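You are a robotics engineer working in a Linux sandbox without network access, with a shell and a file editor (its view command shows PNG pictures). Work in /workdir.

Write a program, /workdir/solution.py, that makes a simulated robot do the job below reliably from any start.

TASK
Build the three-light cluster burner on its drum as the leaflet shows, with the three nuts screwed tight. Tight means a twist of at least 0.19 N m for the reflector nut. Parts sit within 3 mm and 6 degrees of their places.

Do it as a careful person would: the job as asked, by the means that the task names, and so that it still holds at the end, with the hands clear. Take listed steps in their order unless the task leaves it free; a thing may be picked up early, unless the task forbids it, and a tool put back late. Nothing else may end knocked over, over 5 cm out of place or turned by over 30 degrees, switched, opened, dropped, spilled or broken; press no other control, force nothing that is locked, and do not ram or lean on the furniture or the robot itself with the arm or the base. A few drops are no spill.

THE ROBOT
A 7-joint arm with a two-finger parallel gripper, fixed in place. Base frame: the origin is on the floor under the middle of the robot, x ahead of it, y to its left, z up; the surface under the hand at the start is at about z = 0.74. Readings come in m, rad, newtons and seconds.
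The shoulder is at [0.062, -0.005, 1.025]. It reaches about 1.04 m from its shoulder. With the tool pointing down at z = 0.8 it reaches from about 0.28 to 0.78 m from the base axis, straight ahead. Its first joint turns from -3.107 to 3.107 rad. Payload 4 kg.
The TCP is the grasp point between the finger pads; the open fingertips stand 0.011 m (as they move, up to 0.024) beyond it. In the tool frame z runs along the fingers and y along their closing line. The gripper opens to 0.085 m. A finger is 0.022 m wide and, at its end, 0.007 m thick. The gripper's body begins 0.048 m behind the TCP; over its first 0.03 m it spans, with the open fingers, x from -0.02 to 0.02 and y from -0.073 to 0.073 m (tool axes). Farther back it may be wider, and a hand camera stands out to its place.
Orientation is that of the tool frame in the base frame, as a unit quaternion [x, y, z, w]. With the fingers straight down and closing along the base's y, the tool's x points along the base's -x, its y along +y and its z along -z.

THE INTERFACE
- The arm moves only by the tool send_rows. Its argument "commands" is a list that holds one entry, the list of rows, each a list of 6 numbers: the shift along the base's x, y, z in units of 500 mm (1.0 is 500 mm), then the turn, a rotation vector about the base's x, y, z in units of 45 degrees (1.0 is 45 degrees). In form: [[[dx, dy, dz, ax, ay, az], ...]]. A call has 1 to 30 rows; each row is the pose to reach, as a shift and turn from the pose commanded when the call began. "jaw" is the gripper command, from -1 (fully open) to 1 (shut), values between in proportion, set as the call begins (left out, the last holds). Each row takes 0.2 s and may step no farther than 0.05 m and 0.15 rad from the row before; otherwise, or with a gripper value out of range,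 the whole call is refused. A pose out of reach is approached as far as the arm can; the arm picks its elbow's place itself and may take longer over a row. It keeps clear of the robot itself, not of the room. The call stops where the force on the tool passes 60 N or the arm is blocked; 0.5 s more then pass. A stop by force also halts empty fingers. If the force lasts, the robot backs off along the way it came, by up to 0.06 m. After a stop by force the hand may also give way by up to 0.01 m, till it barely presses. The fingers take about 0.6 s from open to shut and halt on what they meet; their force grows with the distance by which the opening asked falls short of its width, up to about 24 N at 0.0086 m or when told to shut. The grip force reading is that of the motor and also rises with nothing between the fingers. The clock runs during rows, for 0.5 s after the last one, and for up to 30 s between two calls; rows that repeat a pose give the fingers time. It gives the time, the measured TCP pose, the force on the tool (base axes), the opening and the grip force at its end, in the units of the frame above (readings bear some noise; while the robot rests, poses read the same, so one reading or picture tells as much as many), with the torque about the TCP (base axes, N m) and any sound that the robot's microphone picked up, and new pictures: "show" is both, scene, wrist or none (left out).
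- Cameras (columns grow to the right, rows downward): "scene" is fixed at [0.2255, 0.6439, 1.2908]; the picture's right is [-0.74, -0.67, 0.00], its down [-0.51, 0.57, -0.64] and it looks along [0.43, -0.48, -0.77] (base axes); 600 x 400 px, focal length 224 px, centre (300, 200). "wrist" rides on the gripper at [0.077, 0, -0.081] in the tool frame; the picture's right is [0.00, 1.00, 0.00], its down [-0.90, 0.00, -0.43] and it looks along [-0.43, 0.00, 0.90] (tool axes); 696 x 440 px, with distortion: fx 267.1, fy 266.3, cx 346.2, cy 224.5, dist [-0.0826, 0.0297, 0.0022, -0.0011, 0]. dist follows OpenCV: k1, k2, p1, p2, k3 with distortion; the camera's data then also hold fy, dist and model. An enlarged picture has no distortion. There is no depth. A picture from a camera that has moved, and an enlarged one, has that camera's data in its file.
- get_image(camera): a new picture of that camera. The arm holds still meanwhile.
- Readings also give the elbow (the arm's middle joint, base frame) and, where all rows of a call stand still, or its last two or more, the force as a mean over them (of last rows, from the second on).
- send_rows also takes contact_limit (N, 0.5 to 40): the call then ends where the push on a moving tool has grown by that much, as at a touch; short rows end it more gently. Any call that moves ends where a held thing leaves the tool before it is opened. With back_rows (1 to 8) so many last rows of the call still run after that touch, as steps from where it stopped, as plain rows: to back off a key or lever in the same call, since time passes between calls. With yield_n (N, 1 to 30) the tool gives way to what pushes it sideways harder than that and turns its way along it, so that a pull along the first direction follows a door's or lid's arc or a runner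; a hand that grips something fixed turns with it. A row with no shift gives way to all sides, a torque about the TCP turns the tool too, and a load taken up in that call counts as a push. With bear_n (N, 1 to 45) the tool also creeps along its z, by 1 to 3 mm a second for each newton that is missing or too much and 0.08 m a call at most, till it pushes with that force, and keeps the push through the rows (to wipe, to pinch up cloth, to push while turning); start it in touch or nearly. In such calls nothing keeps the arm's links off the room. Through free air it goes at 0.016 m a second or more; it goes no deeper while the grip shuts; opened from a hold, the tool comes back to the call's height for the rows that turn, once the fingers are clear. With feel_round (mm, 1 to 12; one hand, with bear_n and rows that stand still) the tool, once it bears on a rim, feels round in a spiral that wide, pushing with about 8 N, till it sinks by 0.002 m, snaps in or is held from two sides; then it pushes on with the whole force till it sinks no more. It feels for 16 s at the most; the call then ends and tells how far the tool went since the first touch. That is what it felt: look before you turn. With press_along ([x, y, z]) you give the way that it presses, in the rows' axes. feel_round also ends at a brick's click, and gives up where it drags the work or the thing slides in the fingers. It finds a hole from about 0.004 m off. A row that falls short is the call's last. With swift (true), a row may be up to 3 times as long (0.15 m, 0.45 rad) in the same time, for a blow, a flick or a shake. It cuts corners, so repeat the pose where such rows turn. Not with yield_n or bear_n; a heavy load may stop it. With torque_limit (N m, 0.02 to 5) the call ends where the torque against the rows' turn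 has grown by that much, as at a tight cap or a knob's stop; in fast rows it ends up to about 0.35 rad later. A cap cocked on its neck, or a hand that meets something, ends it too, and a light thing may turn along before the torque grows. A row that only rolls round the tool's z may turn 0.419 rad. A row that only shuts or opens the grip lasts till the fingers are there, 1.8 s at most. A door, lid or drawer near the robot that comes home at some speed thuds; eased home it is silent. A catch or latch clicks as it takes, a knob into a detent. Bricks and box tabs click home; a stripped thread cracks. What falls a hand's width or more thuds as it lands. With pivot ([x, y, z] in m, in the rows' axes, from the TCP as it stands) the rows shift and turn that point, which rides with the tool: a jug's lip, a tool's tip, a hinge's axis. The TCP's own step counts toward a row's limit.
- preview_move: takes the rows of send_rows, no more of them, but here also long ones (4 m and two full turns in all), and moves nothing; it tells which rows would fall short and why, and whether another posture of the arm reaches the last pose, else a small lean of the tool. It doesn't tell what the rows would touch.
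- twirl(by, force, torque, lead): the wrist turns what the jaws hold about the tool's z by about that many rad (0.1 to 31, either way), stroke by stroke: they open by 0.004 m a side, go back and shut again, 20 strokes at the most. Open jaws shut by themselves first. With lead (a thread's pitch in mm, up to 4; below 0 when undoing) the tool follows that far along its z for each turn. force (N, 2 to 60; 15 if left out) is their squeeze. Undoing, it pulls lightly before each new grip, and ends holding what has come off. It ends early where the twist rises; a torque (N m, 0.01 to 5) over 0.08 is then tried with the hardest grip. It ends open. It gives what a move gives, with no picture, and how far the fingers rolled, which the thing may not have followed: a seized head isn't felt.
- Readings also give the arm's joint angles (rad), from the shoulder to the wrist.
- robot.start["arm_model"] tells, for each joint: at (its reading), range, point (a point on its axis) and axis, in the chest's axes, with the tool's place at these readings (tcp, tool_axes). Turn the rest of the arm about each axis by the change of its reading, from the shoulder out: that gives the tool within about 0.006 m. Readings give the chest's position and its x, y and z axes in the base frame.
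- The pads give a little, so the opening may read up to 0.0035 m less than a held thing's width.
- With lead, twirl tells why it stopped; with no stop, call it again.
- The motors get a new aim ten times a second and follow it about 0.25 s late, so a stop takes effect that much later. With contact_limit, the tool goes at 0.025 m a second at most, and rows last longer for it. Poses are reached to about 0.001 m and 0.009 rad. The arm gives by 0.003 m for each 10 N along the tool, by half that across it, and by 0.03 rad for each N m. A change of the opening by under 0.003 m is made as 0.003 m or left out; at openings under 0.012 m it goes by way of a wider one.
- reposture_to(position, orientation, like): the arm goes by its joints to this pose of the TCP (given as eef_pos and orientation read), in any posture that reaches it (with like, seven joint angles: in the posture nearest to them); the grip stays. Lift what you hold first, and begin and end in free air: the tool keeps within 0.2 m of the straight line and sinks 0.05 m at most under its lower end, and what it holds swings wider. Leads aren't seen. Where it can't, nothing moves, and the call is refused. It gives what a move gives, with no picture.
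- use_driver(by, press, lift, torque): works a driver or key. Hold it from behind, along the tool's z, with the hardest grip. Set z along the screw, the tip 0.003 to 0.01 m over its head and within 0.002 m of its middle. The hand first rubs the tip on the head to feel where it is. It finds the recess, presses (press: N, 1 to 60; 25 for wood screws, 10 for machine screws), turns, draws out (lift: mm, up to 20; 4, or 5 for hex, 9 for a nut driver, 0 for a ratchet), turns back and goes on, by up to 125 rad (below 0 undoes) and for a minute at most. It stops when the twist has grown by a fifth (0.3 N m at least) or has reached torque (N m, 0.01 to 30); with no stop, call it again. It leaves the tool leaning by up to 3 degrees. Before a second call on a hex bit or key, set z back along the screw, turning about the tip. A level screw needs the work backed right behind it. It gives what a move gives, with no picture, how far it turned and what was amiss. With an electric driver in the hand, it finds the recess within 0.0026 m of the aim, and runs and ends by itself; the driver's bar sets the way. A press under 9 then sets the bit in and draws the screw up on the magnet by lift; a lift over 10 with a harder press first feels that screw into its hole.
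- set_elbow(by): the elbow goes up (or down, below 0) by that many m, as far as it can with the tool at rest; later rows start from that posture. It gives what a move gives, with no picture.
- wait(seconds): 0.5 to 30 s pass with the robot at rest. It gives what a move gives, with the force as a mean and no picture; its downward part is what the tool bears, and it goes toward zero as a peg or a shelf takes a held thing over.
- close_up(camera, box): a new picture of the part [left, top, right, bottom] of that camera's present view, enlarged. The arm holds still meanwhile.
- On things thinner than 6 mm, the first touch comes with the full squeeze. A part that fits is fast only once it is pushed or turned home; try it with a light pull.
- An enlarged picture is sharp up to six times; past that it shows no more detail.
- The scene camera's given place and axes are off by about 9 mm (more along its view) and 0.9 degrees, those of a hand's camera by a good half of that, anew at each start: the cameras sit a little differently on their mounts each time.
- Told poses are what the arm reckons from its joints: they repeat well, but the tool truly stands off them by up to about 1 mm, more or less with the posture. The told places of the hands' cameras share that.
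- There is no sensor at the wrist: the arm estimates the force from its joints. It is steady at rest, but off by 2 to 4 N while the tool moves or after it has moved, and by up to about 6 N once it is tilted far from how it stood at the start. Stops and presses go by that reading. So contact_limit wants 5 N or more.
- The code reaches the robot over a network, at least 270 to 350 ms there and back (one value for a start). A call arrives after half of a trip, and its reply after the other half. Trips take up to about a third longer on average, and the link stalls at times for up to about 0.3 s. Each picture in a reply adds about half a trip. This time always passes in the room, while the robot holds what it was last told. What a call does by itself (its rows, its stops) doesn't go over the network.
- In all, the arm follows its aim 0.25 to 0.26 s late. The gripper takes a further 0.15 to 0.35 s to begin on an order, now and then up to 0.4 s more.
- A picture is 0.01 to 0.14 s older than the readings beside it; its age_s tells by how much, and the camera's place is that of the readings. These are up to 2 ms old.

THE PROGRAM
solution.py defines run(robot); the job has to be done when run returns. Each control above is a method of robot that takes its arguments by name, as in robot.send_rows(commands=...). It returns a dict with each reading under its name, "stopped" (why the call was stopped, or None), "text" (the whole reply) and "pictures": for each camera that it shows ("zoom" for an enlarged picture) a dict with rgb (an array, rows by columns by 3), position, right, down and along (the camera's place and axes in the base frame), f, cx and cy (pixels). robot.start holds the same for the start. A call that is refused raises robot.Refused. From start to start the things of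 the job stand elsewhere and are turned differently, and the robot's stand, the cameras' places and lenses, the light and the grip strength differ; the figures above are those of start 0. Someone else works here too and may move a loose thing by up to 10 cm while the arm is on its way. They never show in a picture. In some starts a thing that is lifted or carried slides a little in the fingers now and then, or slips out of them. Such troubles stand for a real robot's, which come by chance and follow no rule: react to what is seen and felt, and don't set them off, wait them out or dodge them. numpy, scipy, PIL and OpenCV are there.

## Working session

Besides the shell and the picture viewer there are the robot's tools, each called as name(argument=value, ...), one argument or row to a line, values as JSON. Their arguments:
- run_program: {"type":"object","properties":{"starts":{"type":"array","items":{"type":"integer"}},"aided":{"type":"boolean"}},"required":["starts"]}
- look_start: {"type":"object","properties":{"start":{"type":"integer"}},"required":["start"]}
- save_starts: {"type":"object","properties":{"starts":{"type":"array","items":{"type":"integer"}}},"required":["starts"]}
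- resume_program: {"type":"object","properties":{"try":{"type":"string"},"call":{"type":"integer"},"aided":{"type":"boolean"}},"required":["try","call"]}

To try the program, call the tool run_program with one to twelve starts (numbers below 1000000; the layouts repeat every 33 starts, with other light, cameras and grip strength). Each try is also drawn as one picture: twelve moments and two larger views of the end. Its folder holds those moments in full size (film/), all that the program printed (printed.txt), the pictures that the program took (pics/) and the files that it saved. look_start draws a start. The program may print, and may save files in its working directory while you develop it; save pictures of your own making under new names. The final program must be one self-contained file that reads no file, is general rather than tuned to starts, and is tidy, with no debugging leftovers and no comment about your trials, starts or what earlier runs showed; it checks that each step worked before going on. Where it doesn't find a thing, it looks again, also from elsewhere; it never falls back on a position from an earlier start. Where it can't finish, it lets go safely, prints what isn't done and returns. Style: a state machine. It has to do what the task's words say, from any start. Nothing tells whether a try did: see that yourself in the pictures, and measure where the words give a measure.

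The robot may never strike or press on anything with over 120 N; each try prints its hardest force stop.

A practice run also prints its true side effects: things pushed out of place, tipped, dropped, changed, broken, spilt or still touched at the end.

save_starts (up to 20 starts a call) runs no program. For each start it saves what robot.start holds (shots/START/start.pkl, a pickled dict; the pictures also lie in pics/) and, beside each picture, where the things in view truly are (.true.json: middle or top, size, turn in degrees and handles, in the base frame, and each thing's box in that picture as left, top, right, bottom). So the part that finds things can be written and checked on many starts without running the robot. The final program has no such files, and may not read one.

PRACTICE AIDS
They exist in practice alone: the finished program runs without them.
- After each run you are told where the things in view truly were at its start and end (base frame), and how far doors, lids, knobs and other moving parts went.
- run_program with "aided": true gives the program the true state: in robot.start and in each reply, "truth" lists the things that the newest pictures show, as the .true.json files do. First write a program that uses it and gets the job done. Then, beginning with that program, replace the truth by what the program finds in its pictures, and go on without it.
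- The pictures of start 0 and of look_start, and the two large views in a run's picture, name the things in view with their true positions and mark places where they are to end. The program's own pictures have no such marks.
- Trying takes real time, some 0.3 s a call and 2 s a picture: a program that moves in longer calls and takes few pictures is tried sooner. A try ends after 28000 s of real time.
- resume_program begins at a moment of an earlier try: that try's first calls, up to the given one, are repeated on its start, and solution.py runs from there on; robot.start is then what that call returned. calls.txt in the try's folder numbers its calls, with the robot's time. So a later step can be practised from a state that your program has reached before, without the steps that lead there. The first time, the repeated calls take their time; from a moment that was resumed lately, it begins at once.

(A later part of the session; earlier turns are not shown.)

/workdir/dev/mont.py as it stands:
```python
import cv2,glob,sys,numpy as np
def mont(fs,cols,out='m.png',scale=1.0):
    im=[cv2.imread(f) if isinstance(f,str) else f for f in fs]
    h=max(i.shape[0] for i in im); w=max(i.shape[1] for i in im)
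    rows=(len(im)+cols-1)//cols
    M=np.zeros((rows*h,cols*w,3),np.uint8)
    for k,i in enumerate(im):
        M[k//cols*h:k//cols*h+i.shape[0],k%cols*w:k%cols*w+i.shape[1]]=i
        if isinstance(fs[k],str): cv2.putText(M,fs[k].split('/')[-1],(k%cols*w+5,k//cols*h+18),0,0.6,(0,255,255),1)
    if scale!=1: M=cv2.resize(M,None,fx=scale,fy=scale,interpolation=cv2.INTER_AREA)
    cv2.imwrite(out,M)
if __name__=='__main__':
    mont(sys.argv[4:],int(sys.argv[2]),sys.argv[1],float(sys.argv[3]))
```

View /workdir/m.png

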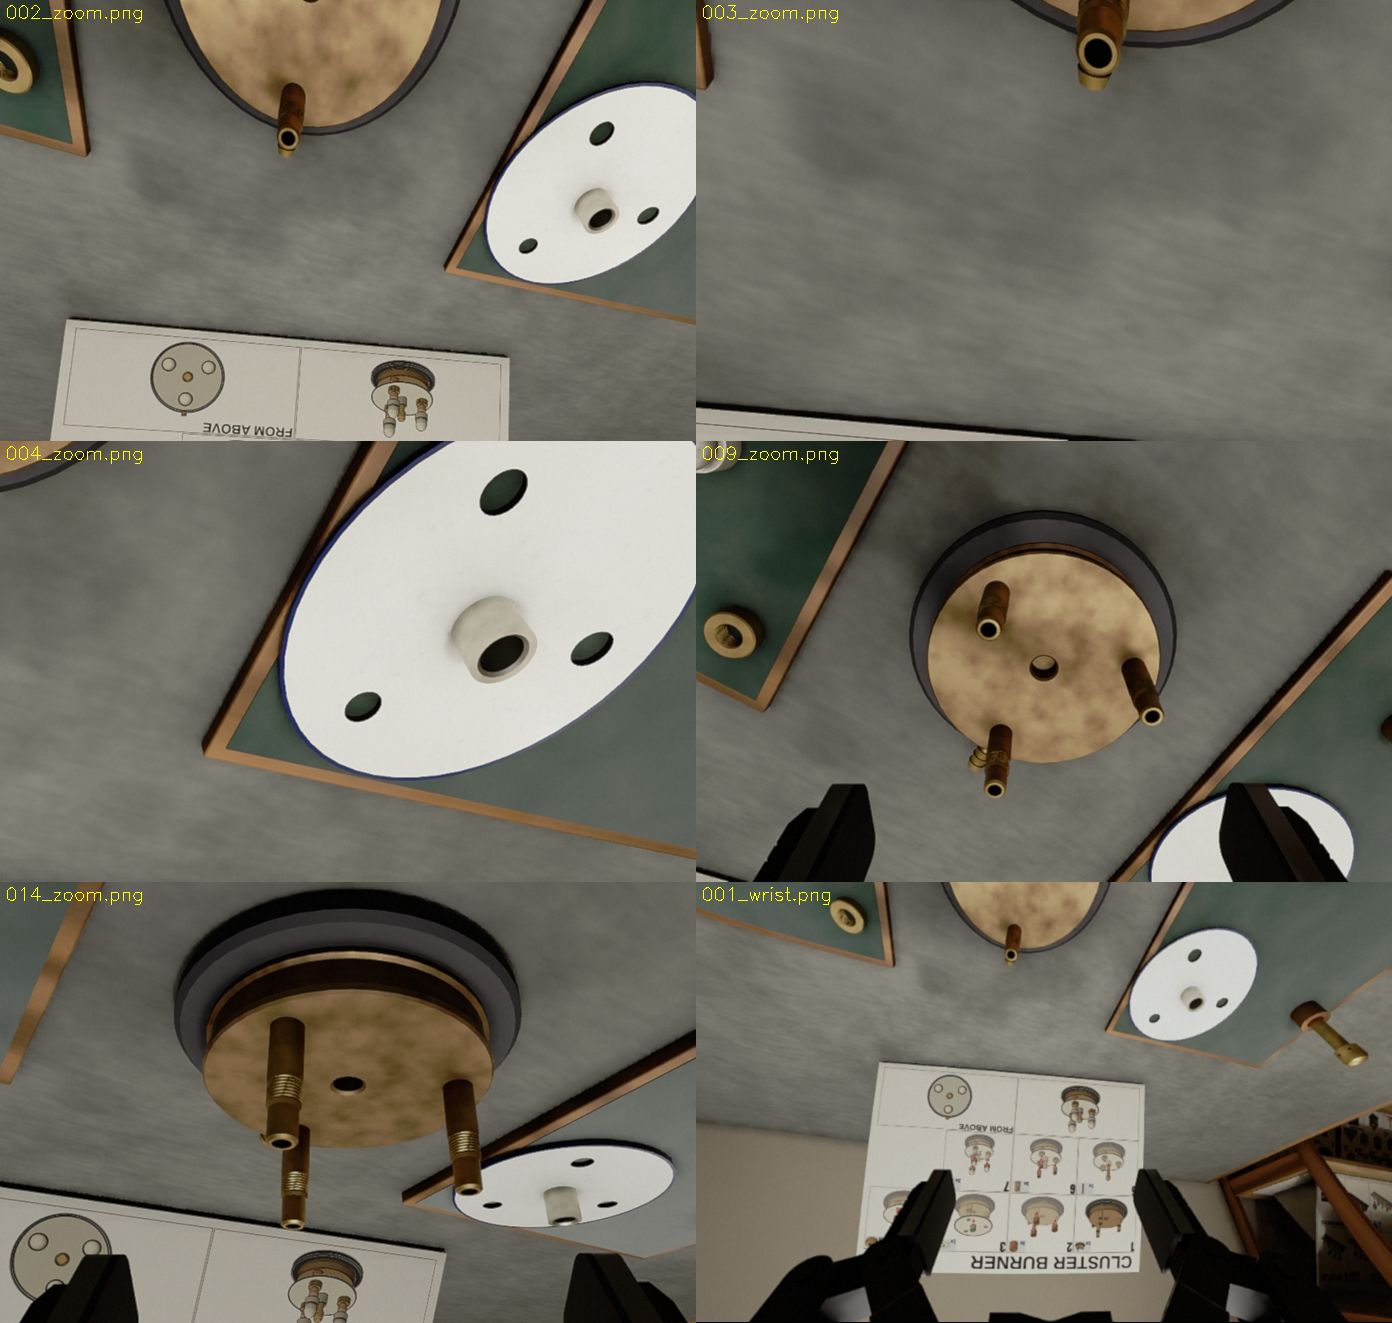

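View /workdir/m2.png

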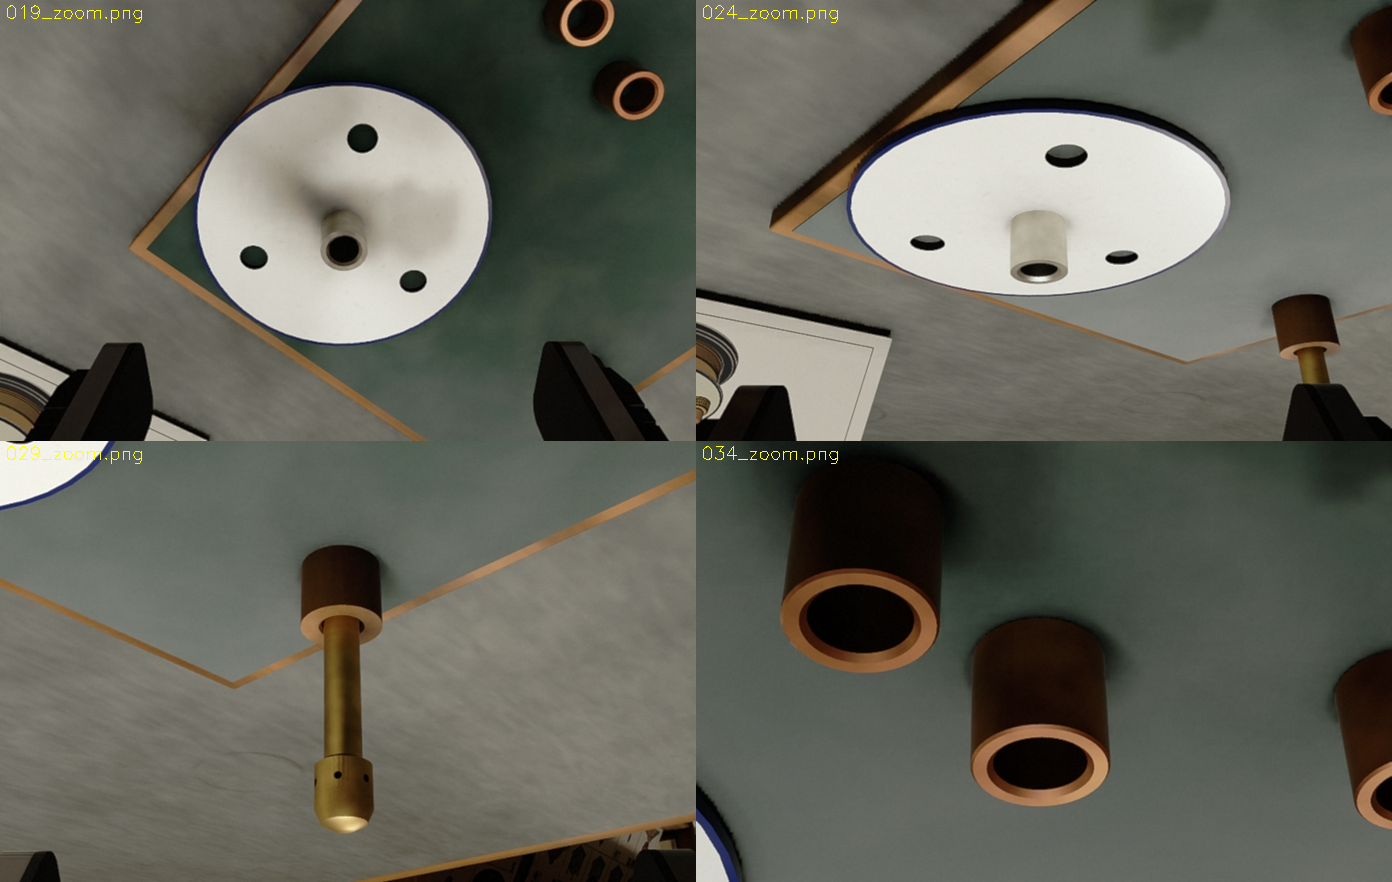

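```bash
cd /workdir; cat > dev/lib0.py <<'E'
import numpy as np, cv2, pickle, time
from scipy.spatial.transform import Rotation as Rot
def rotv(v): return Rot.from_rotvec(v).as_matrix()
def tool(yaw=0.0, tilt=0.0):
    "tool x (camera side) toward yaw, fingers leaning toward yaw by tilt"
    return rotv([0,0,yaw])@rotv([0,-tilt,0])@np.diag([1.,-1,-1])
class Kin:
    def __init__(s,start):
        m=start['arm_model']; C=np.array(start['chest axes']).T; o=np.array(start['chest position'])
        s.q0=np.array(m['at']); s.lim=np.array(m['range'])
        s.pt=np.array(m['point'])@C.T+o; s.ax=np.array(m['axis'])@C.T; s.ax/=np.linalg.norm(s.ax,axis=1)[:,None]
        s.p0=C@np.array(m['tcp'])+o; s.R0=Rot.from_matrix(C@np.array(m['tool_axes']).T).as_matrix()
    def fk(s,q):
        R=np.eye(3); t=np.zeros(3); P=[];A=[]
        Rs=Rot.from_rotvec(s.ax*(q-s.q0)[:,None]).as_matrix()
        for i in range(7):
            P.append(R@s.pt[i]+t); A.append(R@s.ax[i])
            t=t+R@(s.pt[i]-Rs[i]@s.pt[i]); R=R@Rs[i]
        return R@s.p0+t,R@s.R0,np.array(P),np.array(A)
    def ik(s,p,R,q):
        q=np.array(q,float)
        for it in range(80):
            pp,RR,P,A=s.fk(q)
            e=np.r_[p-pp,0.3*Rot.from_matrix(R@RR.T).as_rotvec()]
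            if np.linalg.norm(e)<1e-4: return q
            J=np.vstack([np.cross(A,pp-P).T,0.3*A.T])
            d=J.T@np.linalg.solve(J@J.T+1e-4*np.eye(6),e)
            q=np.clip(q+d*min(1,0.4/np.abs(d).max()),s.lim[:,0],s.lim[:,1])
        return None
    def posture(s,p,R):
        a=np.arctan2(p[1],p[0]-0.06)
        for j7 in (0,1.5,-1.5,2.7,-2.7):
            q=s.ik(p,R,[a,0.7,0,1.2,0,1.1,j7])
            if q is not None: return q
class Arm:
    def __init__(s,robot):
        s.r=robot; s.last=robot.start; s.k=Kin(robot.start)
    @property
    def p(s): return np.array(s.last['eef_pos'])
    @property
    def R(s): return Rot.from_quat(s.last['orientation']).as_matrix()
    def rows(s,poses,**kw):
        p0,R0=s.p,s.R
        rows=[list((p-p0)/0.5)+list(Rot.from_matrix(R@R0.T).as_rotvec()/(np.pi/4)) for p,R in poses]
        r=s.r.send_rows(commands=[[[float(x) for x in w] for w in rows]],**kw)
        s.last=r
        if r['stopped']: print('STOP',r['stopped'])
        if 'out of reach' in r['text']: print([l for l in r['text'].split('\n') if 'reach' in l])
        return r
    def move(s,p,R=None,step=0.04,astep=0.14,hold=0,**kw):
        p=np.array(p,float); R=s.R if R is None else R
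        p0,R0=s.p,s.R
        rv=Rot.from_matrix(R@R0.T).as_rotvec()
        n=int(max(1,np.ceil(np.linalg.norm(p-p0)/step),np.ceil(np.linalg.norm(rv)/astep)))
        n=min(n,30-hold)
        poses=[(p0+(p-p0)*i/n,rotv(rv*i/n)@R0) for i in range(1,n+1)]+[(p,R)]*hold
        return s.rows(poses,**kw)
    def repost(s,p,R):
        q=s.k.posture(np.array(p),R)
        s.last=s.r.reposture_to(position=[float(x) for x in p],orientation=[float(x) for x in Rot.from_matrix(R).as_quat()],like=[float(x) for x in q])
        return s.last
    def zoom(s,P,half,tag=''):
        c=s.cam()
        u,v=project(c,P)
        hw,hh=half*696/440,half
        u=min(max(u,hw),696-hw); v=min(max(v,hh),440-hh)
        r=s.r.close_up(camera='wrist',box=[float(u-hw),float(v-hh),float(u+hw),float(v+hh)])
        return r['pictures']['zoom']
    def cam(s):
        R=s.R;p=s.p
        return dict(position=p+R@np.array([0.077,0,-0.081]),right=R@np.array([0,1,0.]),down=R@np.array([-0.9009,0,-0.434]),along=R@np.array([-0.434,0,0.9009]),f=267.1,cx=346.2,cy=224.5)
def project(c,P):
    d=np.array(P)-c['position']
    return c['cx']+c['f']*(d@c['right'])/(d@c['along']), c['cy']+c['f']*(d@c['down'])/(d@c['along'])
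E
cat > dev/reach.py <<'E'
import sys; sys.path.insert(0,'dev')
from lib0 import *
import json
for s in range(33):
    d=pickle.load(open(f'shots/{s}/start.pkl','rb')); k=Kin(d)
    th=json.load(open(f'shots/{s}/pics/000_scene.true.json'))['things']
    def mintilt(p):
        a=np.arctan2(p[1],p[0]-0.06)
        for t in range(0,80,3):
            q=k.ik(np.array(p),tool(a,np.radians(t)),[a,0.9,0,1,0,1.1,0])
            if q is not None and q[3]>0.1: return t
    out={}
    for t in th:
        c=np.array(t['centre'])
        if t['name']=='cluster drum':
            for i in range(3):
                a=np.radians(t['yaw']+90+120*i); p=c+[0.045*np.cos(a),0.045*np.sin(a),0.035]
                out.setdefault('post',[]).append((round(np.hypot(p[0]-.06,p[1]),3).item(),mintilt(p)))
        elif 'board' not in t['name']:
            out.setdefault(t['name'].split()[1],[]).append(mintilt(c+[0,0,0.02]))
    print(s,out)
print({k:np.round(v,3) for k,v in d['pictures']['wrist'].items() if k not in('rgb','model')})
for s in range(0,40,3):
    d=pickle.load(open(f'shots/{s}/start.pkl','rb')); c=d['pictures']['wrist']
    R=Rot.from_quat(d['orientation']).as_matrix()
    print(c['rgb'].shape,c['f'],c['fy'],c['cx'],c['cy'],c['dist'],np.round(R.T@(c['position']-d['eef_pos']),4),np.round(R.T@c['along'],3))
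E
python3 dev/reach.py
cat dev/lib0.py > solution.py; cat >> solution.py <<'E'
def run(robot):
    a=Arm(robot)
    T=robot.start['truth']
    def get(n): return [np.array(t['centre']) for t in T if t['name']==n]
    r=a.repost([0.5,0.1,1.0],tool(0.2,0.0)); print(r['text'])
    def view(P,yaw,tilt,dist,half):
        R=tool(yaw,tilt)
        along=R@np.array([-0.434,0,0.9009])
        c=P-along*dist
        p=c-R@np.array([0.077,0,-0.081])
        a.move([a.p[0],a.p[1],0.93])
        a.move([p[0],p[1],0.93],R)
        r=a.move(p,R,hold=2)
        print(p,r['eef_pos'],r['joint angles'])
        z=a.zoom(P,half)
    view(get('clay nozzle')[2],0.1,-0.5,0.2,37)
    view(get('clay nozzle')[2],0.1,0.45,0.2,37)
    view(get('round mantle')[0],0.3,-0.5,0.2,40)
    view(get('round mantle')[2],-0.2,0.45,0.2,40)
    view(get('round mantle')[2],-0.3,-0.6,0.2,40)
    view(get('round mantle')[2],1.2,-0.6,0.2,40)
    view(get('reflector nut')[2],0.4,-0.5,0.2,37)
    view(get('reflector nut')[2],0.4,0.45,0.2,37)
    R=tool(0.3,1.2)
    a.move([a.p[0],a.p[1],0.98])
    r=a.move([0.55,0.42,0.98],R,hold=2,show='wrist'); print(r['text'])
    R=tool(0.1,1.45)
    r=a.move([0.55,0.42,0.92],R,hold=2,show='wrist'); print(r['text'])
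    robot.close_up(camera='wrist',box=[200,80,500,300])
E
```

```text
0 {'post': [(0.58, 0), (0.553, 0), (0.503, 0)], 'sleeve': [0, 0, 0], 'nozzle': [0, 0, 0], 'mantle': [0, 0, 0], 'reflector': [3], 'tube': [24], 'nut': [0, 0, 0]}
1 {'post': [(0.608, 0), (0.531, 0), (0.562, 0)], 'sleeve': [36, 15, 0], 'nozzle': [0, 0, 0], 'mantle': [0, 0, 0], 'reflector': [9], 'tube': [33], 'nut': [0, 0, 0]}
2 {'post': [(0.631, 0), (0.668, 0), (0.709, 0)], 'sleeve': [24, 0, 0], 'nozzle': [0, 0, 0], 'mantle': [0, 0, 0], 'reflector': [15], 'tube': [39], 'nut': [0, 0, 0]}
3 {'post': [(0.588, 0), (0.56, 0), (0.51, 0)], 'sleeve': [33, 3, 0], 'nozzle': [0, 0, 0], 'mantle': [0, 0, 0], 'reflector': [0], 'tube': [30], 'nut': [0, 0, 0]}
4 {'post': [(0.726, 0), (0.676, 0), (0.65, 0)], 'sleeve': [39, 0, 24], 'nozzle': [0, 0, 0], 'mantle': [0, 0, 0], 'reflector': [21], 'tube': [45], 'nut': [0, 0, 0]}
5 {'post': [(0.563, 0), (0.585, 0), (0.638, 0)], 'sleeve': [18, 0, 6], 'nozzle': [0, 0, 0], 'mantle': [0, 0, 0], 'reflector': [6], 'tube': [24], 'nut': [0, 0, 0]}
6 {'post': [(0.58, 0), (0.654, 0), (0.641, 0)], 'sleeve': [27, 0, 0], 'nozzle': [0, 0, 0], 'mantle': [0, 0, 0], 'reflector': [15], 'tube': [30], 'nut': [0, 0, 0]}
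7 {'post': [(0.575, 0), (0.546, 0), (0.497, 0)], 'sleeve': [12, 3, 0], 'nozzle': [0, 0, 0], 'mantle': [0, 0, 0], 'reflector': [0], 'tube': [24], 'nut': [0, 0, 0]}
8 {'post': [(0.612, 0), (0.59, 0), (0.535, 0)], 'sleeve': [21, 0, 0], 'nozzle': [0, 0, 0], 'mantle': [0, 0, 0], 'reflector': [18], 'tube': [30], 'nut': [0, 0, 0]}
9 {'post': [(0.63, 0), (0.553, 0), (0.606, 0)], 'sleeve': [27, 0, 18], 'nozzle': [0, 0, 0], 'mantle': [0, 0, 0], 'reflector': [12], 'tube': [42], 'nut': [0, 0, 0]}
10 {'post': [(0.605, 0), (0.579, 0), (0.528, 0)], 'sleeve': [15, 0, 18], 'nozzle': [0, 0, 0], 'mantle': [0, 0, 0], 'reflector': [0], 'tube': [24], 'nut': [0, 0, 0]}
11 {'post': [(0.695, 0), (0.617, 0), (0.662, 0)], 'sleeve': [36, 0, 12], 'nozzle': [0, 0, 0], 'mantle': [0, 0, 0], 'reflector': [15], 'tube': [39], 'nut': [0, 0, 0]}
12 {'post': [(0.638, 0), (0.594, 0), (0.561, 0)], 'sleeve': [30, 21, 0], 'nozzle': [0, 0, 0], 'mantle': [0, 0, 0], 'reflector': [15], 'tube': [36], 'nut': [0, 0, 0]}
13 {'post': [(0.642, 0), (0.604, 0), (0.565, 0)], 'sleeve': [36, 0, 12], 'nozzle': [0, 0, 0], 'mantle': [0, 0, 0], 'reflector': [9], 'tube': [30], 'nut': [0, 0, 0]}
14 {'post': [(0.565, 0), (0.633, 0), (0.57, 0)], 'sleeve': [12, 0, 0], 'nozzle': [0, 0, 0], 'mantle': [0, 0, 0], 'reflector': [0], 'tube': [24], 'nut': [0, 0, 0]}
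15 {'post': [(0.64, 0), (0.608, 0), (0.563, 0)], 'sleeve': [27, 3, 0], 'nozzle': [0, 0, 0], 'mantle': [0, 0, 0], 'reflector': [12], 'tube': [39], 'nut': [0, 0, 0]}
16 {'post': [(0.66, 0), (0.611, 0), (0.584, 0)], 'sleeve': [6, 0, 0], 'nozzle': [0, 0, 0], 'mantle': [0, 0, 0], 'reflector': [15], 'tube': [27], 'nut': [0, 0, 0]}
17 {'post': [(0.681, 0), (0.66, 0), (0.605, 0)], 'sleeve': [36, 15, 0], 'nozzle': [0, 0, 0], 'mantle': [0, 0, 0], 'reflector': [21], 'tube': [42], 'nut': [0, 0, 0]}
18 {'post': [(0.633, 0), (0.608, 0), (0.684, 0)], 'sleeve': [36, 0, 27], 'nozzle': [0, 0, 0], 'mantle': [0, 0, 0], 'reflector': [15], 'tube': [39], 'nut': [0, 0, 0]}
19 {'post': [(0.537, 0), (0.605, 0), (0.541, 0)], 'sleeve': [12, 0, 0], 'nozzle': [0, 0, 0], 'mantle': [0, 0, 0], 'reflector': [0], 'tube': [21], 'nut': [0, 0, 0]}
20 {'post': [(0.639, 0), (0.607, 0), (0.561, 0)], 'sleeve': [33, 0, 3], 'nozzle': [0, 0, 0], 'mantle': [0, 0, 0], 'reflector': [18], 'tube': [42], 'nut': [0, 0, 0]}
21 {'post': [(0.601, 0), (0.624, 0), (0.676, 0)], 'sleeve': [30, 0, 0], 'nozzle': [0, 0, 0], 'mantle': [0, 0, 0], 'reflector': [3], 'tube': [33], 'nut': [0, 0, 0]}
22 {'post': [(0.564, 0), (0.537, 0), (0.486, 0)], 'sleeve': [21, 0, 0], 'nozzle': [0, 0, 0], 'mantle': [0, 0, 0], 'reflector': [0], 'tube': [15], 'nut': [0, 0, 0]}
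23 {'post': [(0.483, 0), (0.518, 0), (0.561, 0)], 'sleeve': [18, 0, 6], 'nozzle': [0, 0, 0], 'mantle': [0, 0, 0], 'reflector': [3], 'tube': [21], 'nut': [0, 0, 0]}
24 {'post': [(0.648, 0), (0.65, 0), (0.58, 0)], 'sleeve': [45, 30, 0], 'nozzle': [0, 0, 0], 'mantle': [0, 0, 0], 'reflector': [18], 'tube': [42], 'nut': [0, 0, 0]}
25 {'post': [(0.613, 0), (0.688, 0), (0.635, 0)], 'sleeve': [18, 0, 0], 'nozzle': [0, 0, 0], 'mantle': [0, 0, 0], 'reflector': [15], 'tube': [36], 'nut': [0, 0, 0]}
26 {'post': [(0.675, 0), (0.735, 3), (0.664, 0)], 'sleeve': [36, 0, 21], 'nozzle': [0, 0, 0], 'mantle': [0, 0, 0], 'reflector': [18], 'tube': [48], 'nut': [0, 0, 0]}
27 {'post': [(0.703, 0), (0.659, 0), (0.626, 0)], 'sleeve': [51, 9, 0], 'nozzle': [0, 0, 0], 'mantle': [0, 0, 0], 'reflector': [24], 'tube': [45], 'nut': [0, 0, 0]}
28 {'post': [(0.6, 0), (0.663, 0), (0.674, 0)], 'sleeve': [48, 9, 0], 'nozzle': [0, 0, 0], 'mantle': [0, 0, 0], 'reflector': [9], 'tube': [33], 'nut': [0, 0, 0]}
29 {'post': [(0.698, 0), (0.666, 0), (0.62, 0)], 'sleeve': [24, 0, 0], 'nozzle': [0, 0, 0], 'mantle': [0, 0, 0], 'reflector': [18], 'tube': [42], 'nut': [0, 0, 0]}
30 {'post': [(0.641, 0), (0.648, 0), (0.576, 0)], 'sleeve': [21, 0, 0], 'nozzle': [0, 0, 0], 'mantle': [0, 0, 0], 'reflector': [6], 'tube': [27], 'nut': [0, 0, 0]}
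31 {'post': [(0.559, 0), (0.517, 0), (0.481, 0)], 'sleeve': [30, 0, 0], 'nozzle': [0, 0, 0], 'mantle': [0, 0, 0], 'reflector': [3], 'tube': [18], 'nut': [0, 0, 0]}
32 {'post': [(0.609, 0), (0.531, 0), (0.584, 0)], 'sleeve': [42, 24, 0], 'nozzle': [0, 0, 0], 'mantle': [0, 0, 0], 'reflector': [12], 'tube': [33], 'nut': [0, 0, 0]}
{'position': array([0.204, 0.42 , 1.109]), 'right': array([0.001, 1.   , 0.   ]), 'down': array([ 0.903, -0.001,  0.429]), 'along': array([ 0.429, -0.   , -0.903]), 'f': np.float64(267.1), 'cx': np.float64(346.2), 'cy': np.float64(224.5), 'fy': np.float64(266.3), 'dist': array([-0.083,  0.03 ,  0.002, -0.001,  0.   ]), 'age_s': np.float64(0.041)}
(440, 696, 3) 267.1 266.3 346.2 224.5 [-0.0826  0.0297  0.0022 -0.0011  0.    ] [ 0.0776  0.0002 -0.0811] [-0.43   0.002  0.903]
(440, 696, 3) 267.1 266.3 346.2 224.5 [-0.0826  0.0297  0.0022 -0.0011  0.    ] [ 0.0775  0.0002 -0.0811] [-0.43   0.001  0.903]
(440, 696, 3) 267.1 266.3 346.2 224.5 [-0.0826  0.0297  0.0022 -0.0011  0.    ] [ 0.0776  0.0003 -0.0811] [-0.431  0.001  0.902]
(440, 696, 3) 267.1 266.3 346.2 224.5 [-0.0826  0.0297  0.0022 -0.0011  0.    ] [ 0.0776  0.     -0.0811] [-0.432 -0.002  0.902]
(440, 696, 3) 267.1 266.3 346.2 224.5 [-0.0826  0.0297  0.0022 -0.0011  0.    ] [ 0.0775  0.0001 -0.0811] [-0.43  -0.001  0.903]
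(440, 696, 3) 267.1 266.3 346.2 224.5 [-0.0826  0.0297  0.0022 -0.0011  0.    ] [ 0.0776  0.0001 -0.0812] [-0.43  -0.002  0.903]
(440, 696, 3) 267.1 266.3 346.2 224.5 [-0.0826  0.0297  0.0022 -0.0011  0.    ] [ 0.0774  0.0001 -0.0812] [-0.43   0.     0.903]
(440, 696, 3) 267.1 266.3 346.2 224.5 [-0.0826  0.0297  0.0022 -0.0011  0.    ] [ 0.0774  0.0001 -0.081 ] [-0.43   0.     0.903]
(440, 696, 3) 267.1 266.3 346.2 224.5 [-0.0826  0.0297  0.0022 -0.0011  0.    ] [ 0.0773  0.0005 -0.0815] [-0.431 -0.     0.902]
(440, 696, 3) 267.1 266.3 346.2 224.5 [-0.0826  0.0297  0.0022 -0.0011  0.    ] [ 0.0776  0.0002 -0.0812] [-0.43  -0.     0.903]
(440, 696, 3) 267.1 266.3 346.2 224.5 [-0.0826  0.0297  0.0022 -0.0011  0.    ] [ 0.0778  0.0003 -0.0813] [-0.431 -0.001  0.902]
(440, 696, 3) 267.1 266.3 346.2 224.5 [-0.0826  0.0297  0.0022 -0.0011  0.    ] [ 0.0775  0.0002 -0.0812] [-0.43  -0.002  0.903]
(440, 696, 3) 267.1 266.3 346.2 224.5 [-0.0826  0.0297  0.0022 -0.0011  0.    ] [ 0.0776  0.0004 -0.0811] [-0.43  -0.001  0.903]
(440, 696, 3) 267.1 266.3 346.2 224.5 [-0.0826  0.0297  0.0022 -0.0011  0.    ] [ 0.0776  0.0003 -0.0812] [-0.429  0.001  0.903]
```

run_program(
  starts=[0],
  aided=true,
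)

```text
start 0: the program ran to its end; ended at 63 s after 37 calls; force stops 0; side effects: none; picture: runs/006_start0/film.png
truly, at the start (base frame, m): cluster drum middle [0.461, 0.368, 0.78], turned -86.0 degrees; spacer sleeve middle [0.341, 0.652, 0.76], turned -16.0 degrees; clay nozzle middle [0.371, 0.165, 0.766], turned -2.0 degrees; round mantle middle [0.456, 0.18, 0.77], turned 107.0 degrees; spacer sleeve middle [0.381, 0.612, 0.76], turned -151.0 degrees; clay nozzle middle [0.317, -0.005, 0.766], turned -147.0 degrees; round mantle middle [0.309, 0.213, 0.77], turned 124.0 degrees; spacer sleeve middle [0.379, 0.573, 0.76], turned -175.0 degrees; clay nozzle middle [0.404, 0.019, 0.766], turned 126.0 degrees; round mantle middle [0.569, -0.107, 0.753], turned -108.0 degrees; enamel reflector middle [0.512, 0.579, 0.762], turned 5.0 degrees; pilot tube middle [0.483, 0.737, 0.797], turned -86.0 degrees; reflector nut middle [0.355, 0.2, 0.756], turned -90.0 degrees; reflector nut middle [0.328, 0.137, 0.756], turned 102.0 degrees; reflector nut middle [0.539, 0.225, 0.756], turned 112.0 degrees; cluster burner parts board middle [0.445, 0.12, 0.745], turned -90.0 degrees
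truly, at the end (base frame, m): cluster drum middle [0.461, 0.368, 0.78], turned -86.0 degrees; spacer sleeve middle [0.341, 0.652, 0.76], turned -16.0 degrees; clay nozzle middle [0.371, 0.165, 0.766], turned -2.0 degrees; round mantle middle [0.456, 0.18, 0.77], turned 107.0 degrees; spacer sleeve middle [0.381, 0.612, 0.76], turned -151.0 degrees; clay nozzle middle [0.317, -0.005, 0.766], turned -147.0 degrees; spacer sleeve middle [0.379, 0.573, 0.76], turned -175.0 degrees; clay nozzle middle [0.404, 0.019, 0.766], turned 126.0 degrees; round mantle middle [0.569, -0.107, 0.753], turned -108.0 degrees; enamel reflector middle [0.512, 0.579, 0.762], turned 5.0 degrees; pilot tube middle [0.483, 0.737, 0.797], turned -86.0 degrees; reflector nut middle [0.355, 0.2, 0.756], turned -90.0 degrees; reflector nut middle [0.328, 0.137, 0.756], turned 102.0 degrees; cluster burner leaflet middle [0.805, 0.44, 0.873], turned -80.0 degrees; cluster burner parts board middle [0.449, 0.64, 0.757], turned -86.0 degrees; cluster burner parts board middle [0.445, 0.12, 0.745], turned -90.0 degrees
.014, 0.056, 2.532, -0.236, 0.188, 0.316]
[0.50964189 0.19659338 0.85234027] [0.5096, 0.1959, 0.8512] [0.318, 1.002, -0.152, 1.005, 0.061, 1.639, -0.143]
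[ 0.53536853 -0.10018256  0.84656901] [0.5356, -0.0999, 0.8466] [-0.222, 0.482, -0.012, 2.14, 0.014, 0.068, 0.005]
['out of reach, approached as far as the arm can: row 7 (row 7: joint 6 at its end (1 is at the shoulder); short by 0.004 m and 0.035 rad)']
['out of reach, approached as far as the arm can: row 1 (row 1: joint 6 at its end (1 is at the shoulder); short by 0.022 m and 0.035 rad)']
[ 0.63022707 -0.12593975  0.82932329] [0.6156, -0.1219, 0.9177] [-0.239, 1.18, -0.038, 0.354, 0.003, 2.056, -0.068]
['out of reach, approached as far as the arm can: row 1 (row 1: joint 6 at its end (1 is at the shoulder); short by 0.006 m and 0.14 rad)']
[ 0.59222334 -0.04726605  0.82932329] [0.5927, -0.0467, 0.8292] [0.166, 0.974, -0.051, 1.196, 0.548, 1.365, 0.773]
['out of reach, approached as far as the arm can: row 6 (row 6: joint 6 at its end (1 is at the shoulder); short by 0.026 m and 0.07 rad)']
['out of reach, approached as far as the arm can: row 3 (row 3: joint 6 at its end (1 is at the shoulder); short by 0.012 m and 0.017 rad)']
[0.59071733 0.24686574 0.83834027] [0.5884, 0.2125, 0.8684] [0.421, 1.276, 0.119, 0.314, -0.054, 2.049, 0.119]
['out of reach, approached as far as the arm can: row 1 (row 1: joint 6 at its end (1 is at the shoulder); short by 0.021 m and 0.0 rad)']
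[0.50739333 0.21163691 0.84956901] [0.5069, 0.2121, 0.849] [0.487, 0.487, 0.042, 2.108, 0.03, 0.099, -0.082]
time: 60.0
eef_pos: [0.5507, 0.4201, 0.981]
orientation: [0.817, 0.121, 0.557, -0.084]
force: [-1.8, -0.1, -3.7]
mean force: [-2.23, 0.47, -3.97]
moment: [0.15, -0.6, -0.06]
opening: 0.0851
grasp_force: 0.0
joint angles: [1.714, 0.906, 1.131, 2.033, -0.148, -0.354, -0.768]
elbow: [0.0209, 0.333, 1.2801]
joints allow a turn about the tool's z of: [3.491, -6.109]
chest position: [-0.0001, -0.0, 1.0249]
chest axes: [[1.0, 0.0, 0.0], [0.0, 1.0, 0.0], [0.0, 0.0, 1.0]]
time: 62.0
eef_pos: [0.5501, 0.4204, 0.9196]
orientation: [0.747, 0.041, 0.663, -0.033]
force: [-0.3, 0.4, -3.6]
mean force: [-0.46, 0.35, -4.06]
moment: [0.31, -0.24, -0.19]
opening: 0.0851
grasp_force: 0.1
joint angles: [1.883, 1.529, 1.335, 1.934, -0.67, -0.195, -0.913]
elbow: [-0.0589, 0.4029, 1.0362]
joints allow a turn about the tool's z of: [3.142, -0.175]
chest position: [-0.0001, -0.0, 1.0249]
chest axes: [[1.0, 0.0, 0.0], [0.0, 1.0, 0.0], [0.0, 0.0, 1.0]]
```

```bash
cd /workdir; fs=(runs/006_start0/pics/*zoom.png); python3 dev/mont.py m.png 3 0.75 ${fs[@]:0:8} ; python3 -c "
import cv2
im=cv2.imread('${fs[8]}'); cv2.imwrite('m2.png',cv2.resize(im,None,fx=1.5,fy=1.5,interpolation=cv2.INTER_CUBIC))"
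```

```text
(no output)
```

View /workdir/m.png

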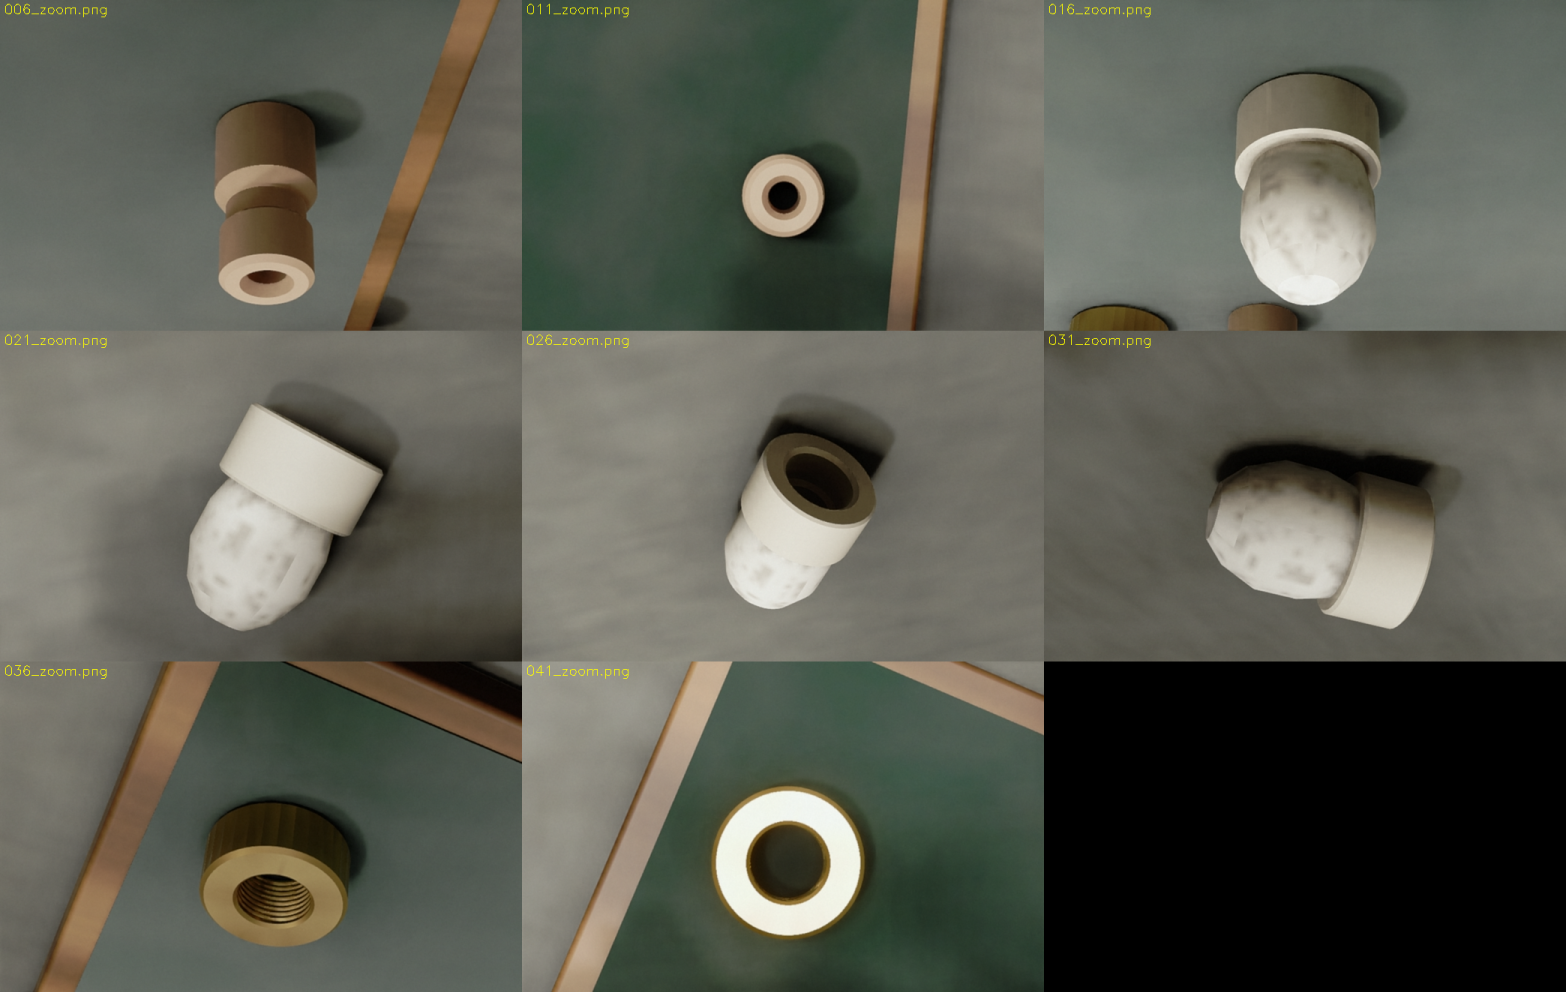

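View /workdir/m2.png

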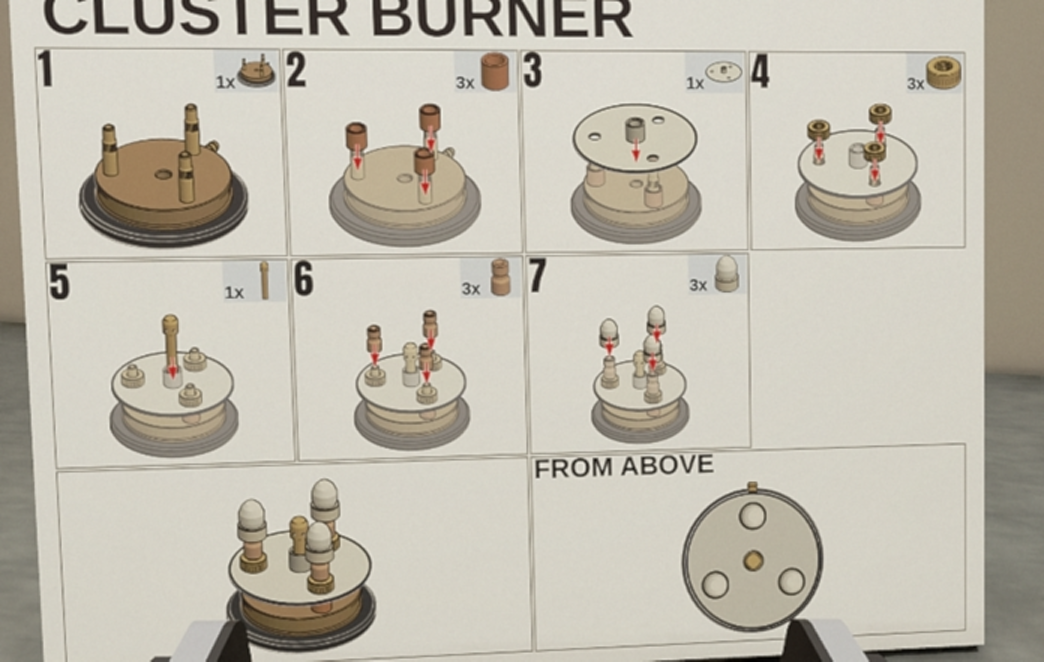

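```bash
cd /workdir; python3 - <<'E'
import pickle,sys,cv2
sys.path.insert(0,'dev')
from mont import mont
ims=[];w=[]
for s in [2,5,9,13,17,22,24,27,28,30,31,36]:
    d=pickle.load(open(f'shots/{s}/start.pkl','rb'))
    i=d['pictures']['scene']['rgb'][:,:,::-1].copy(); cv2.putText(i,str(s),(5,20),0,0.7,(0,255,255),2); ims.append(i)
mont(ims,3,'m.png',0.9)
E
```

```text
(no output)
```

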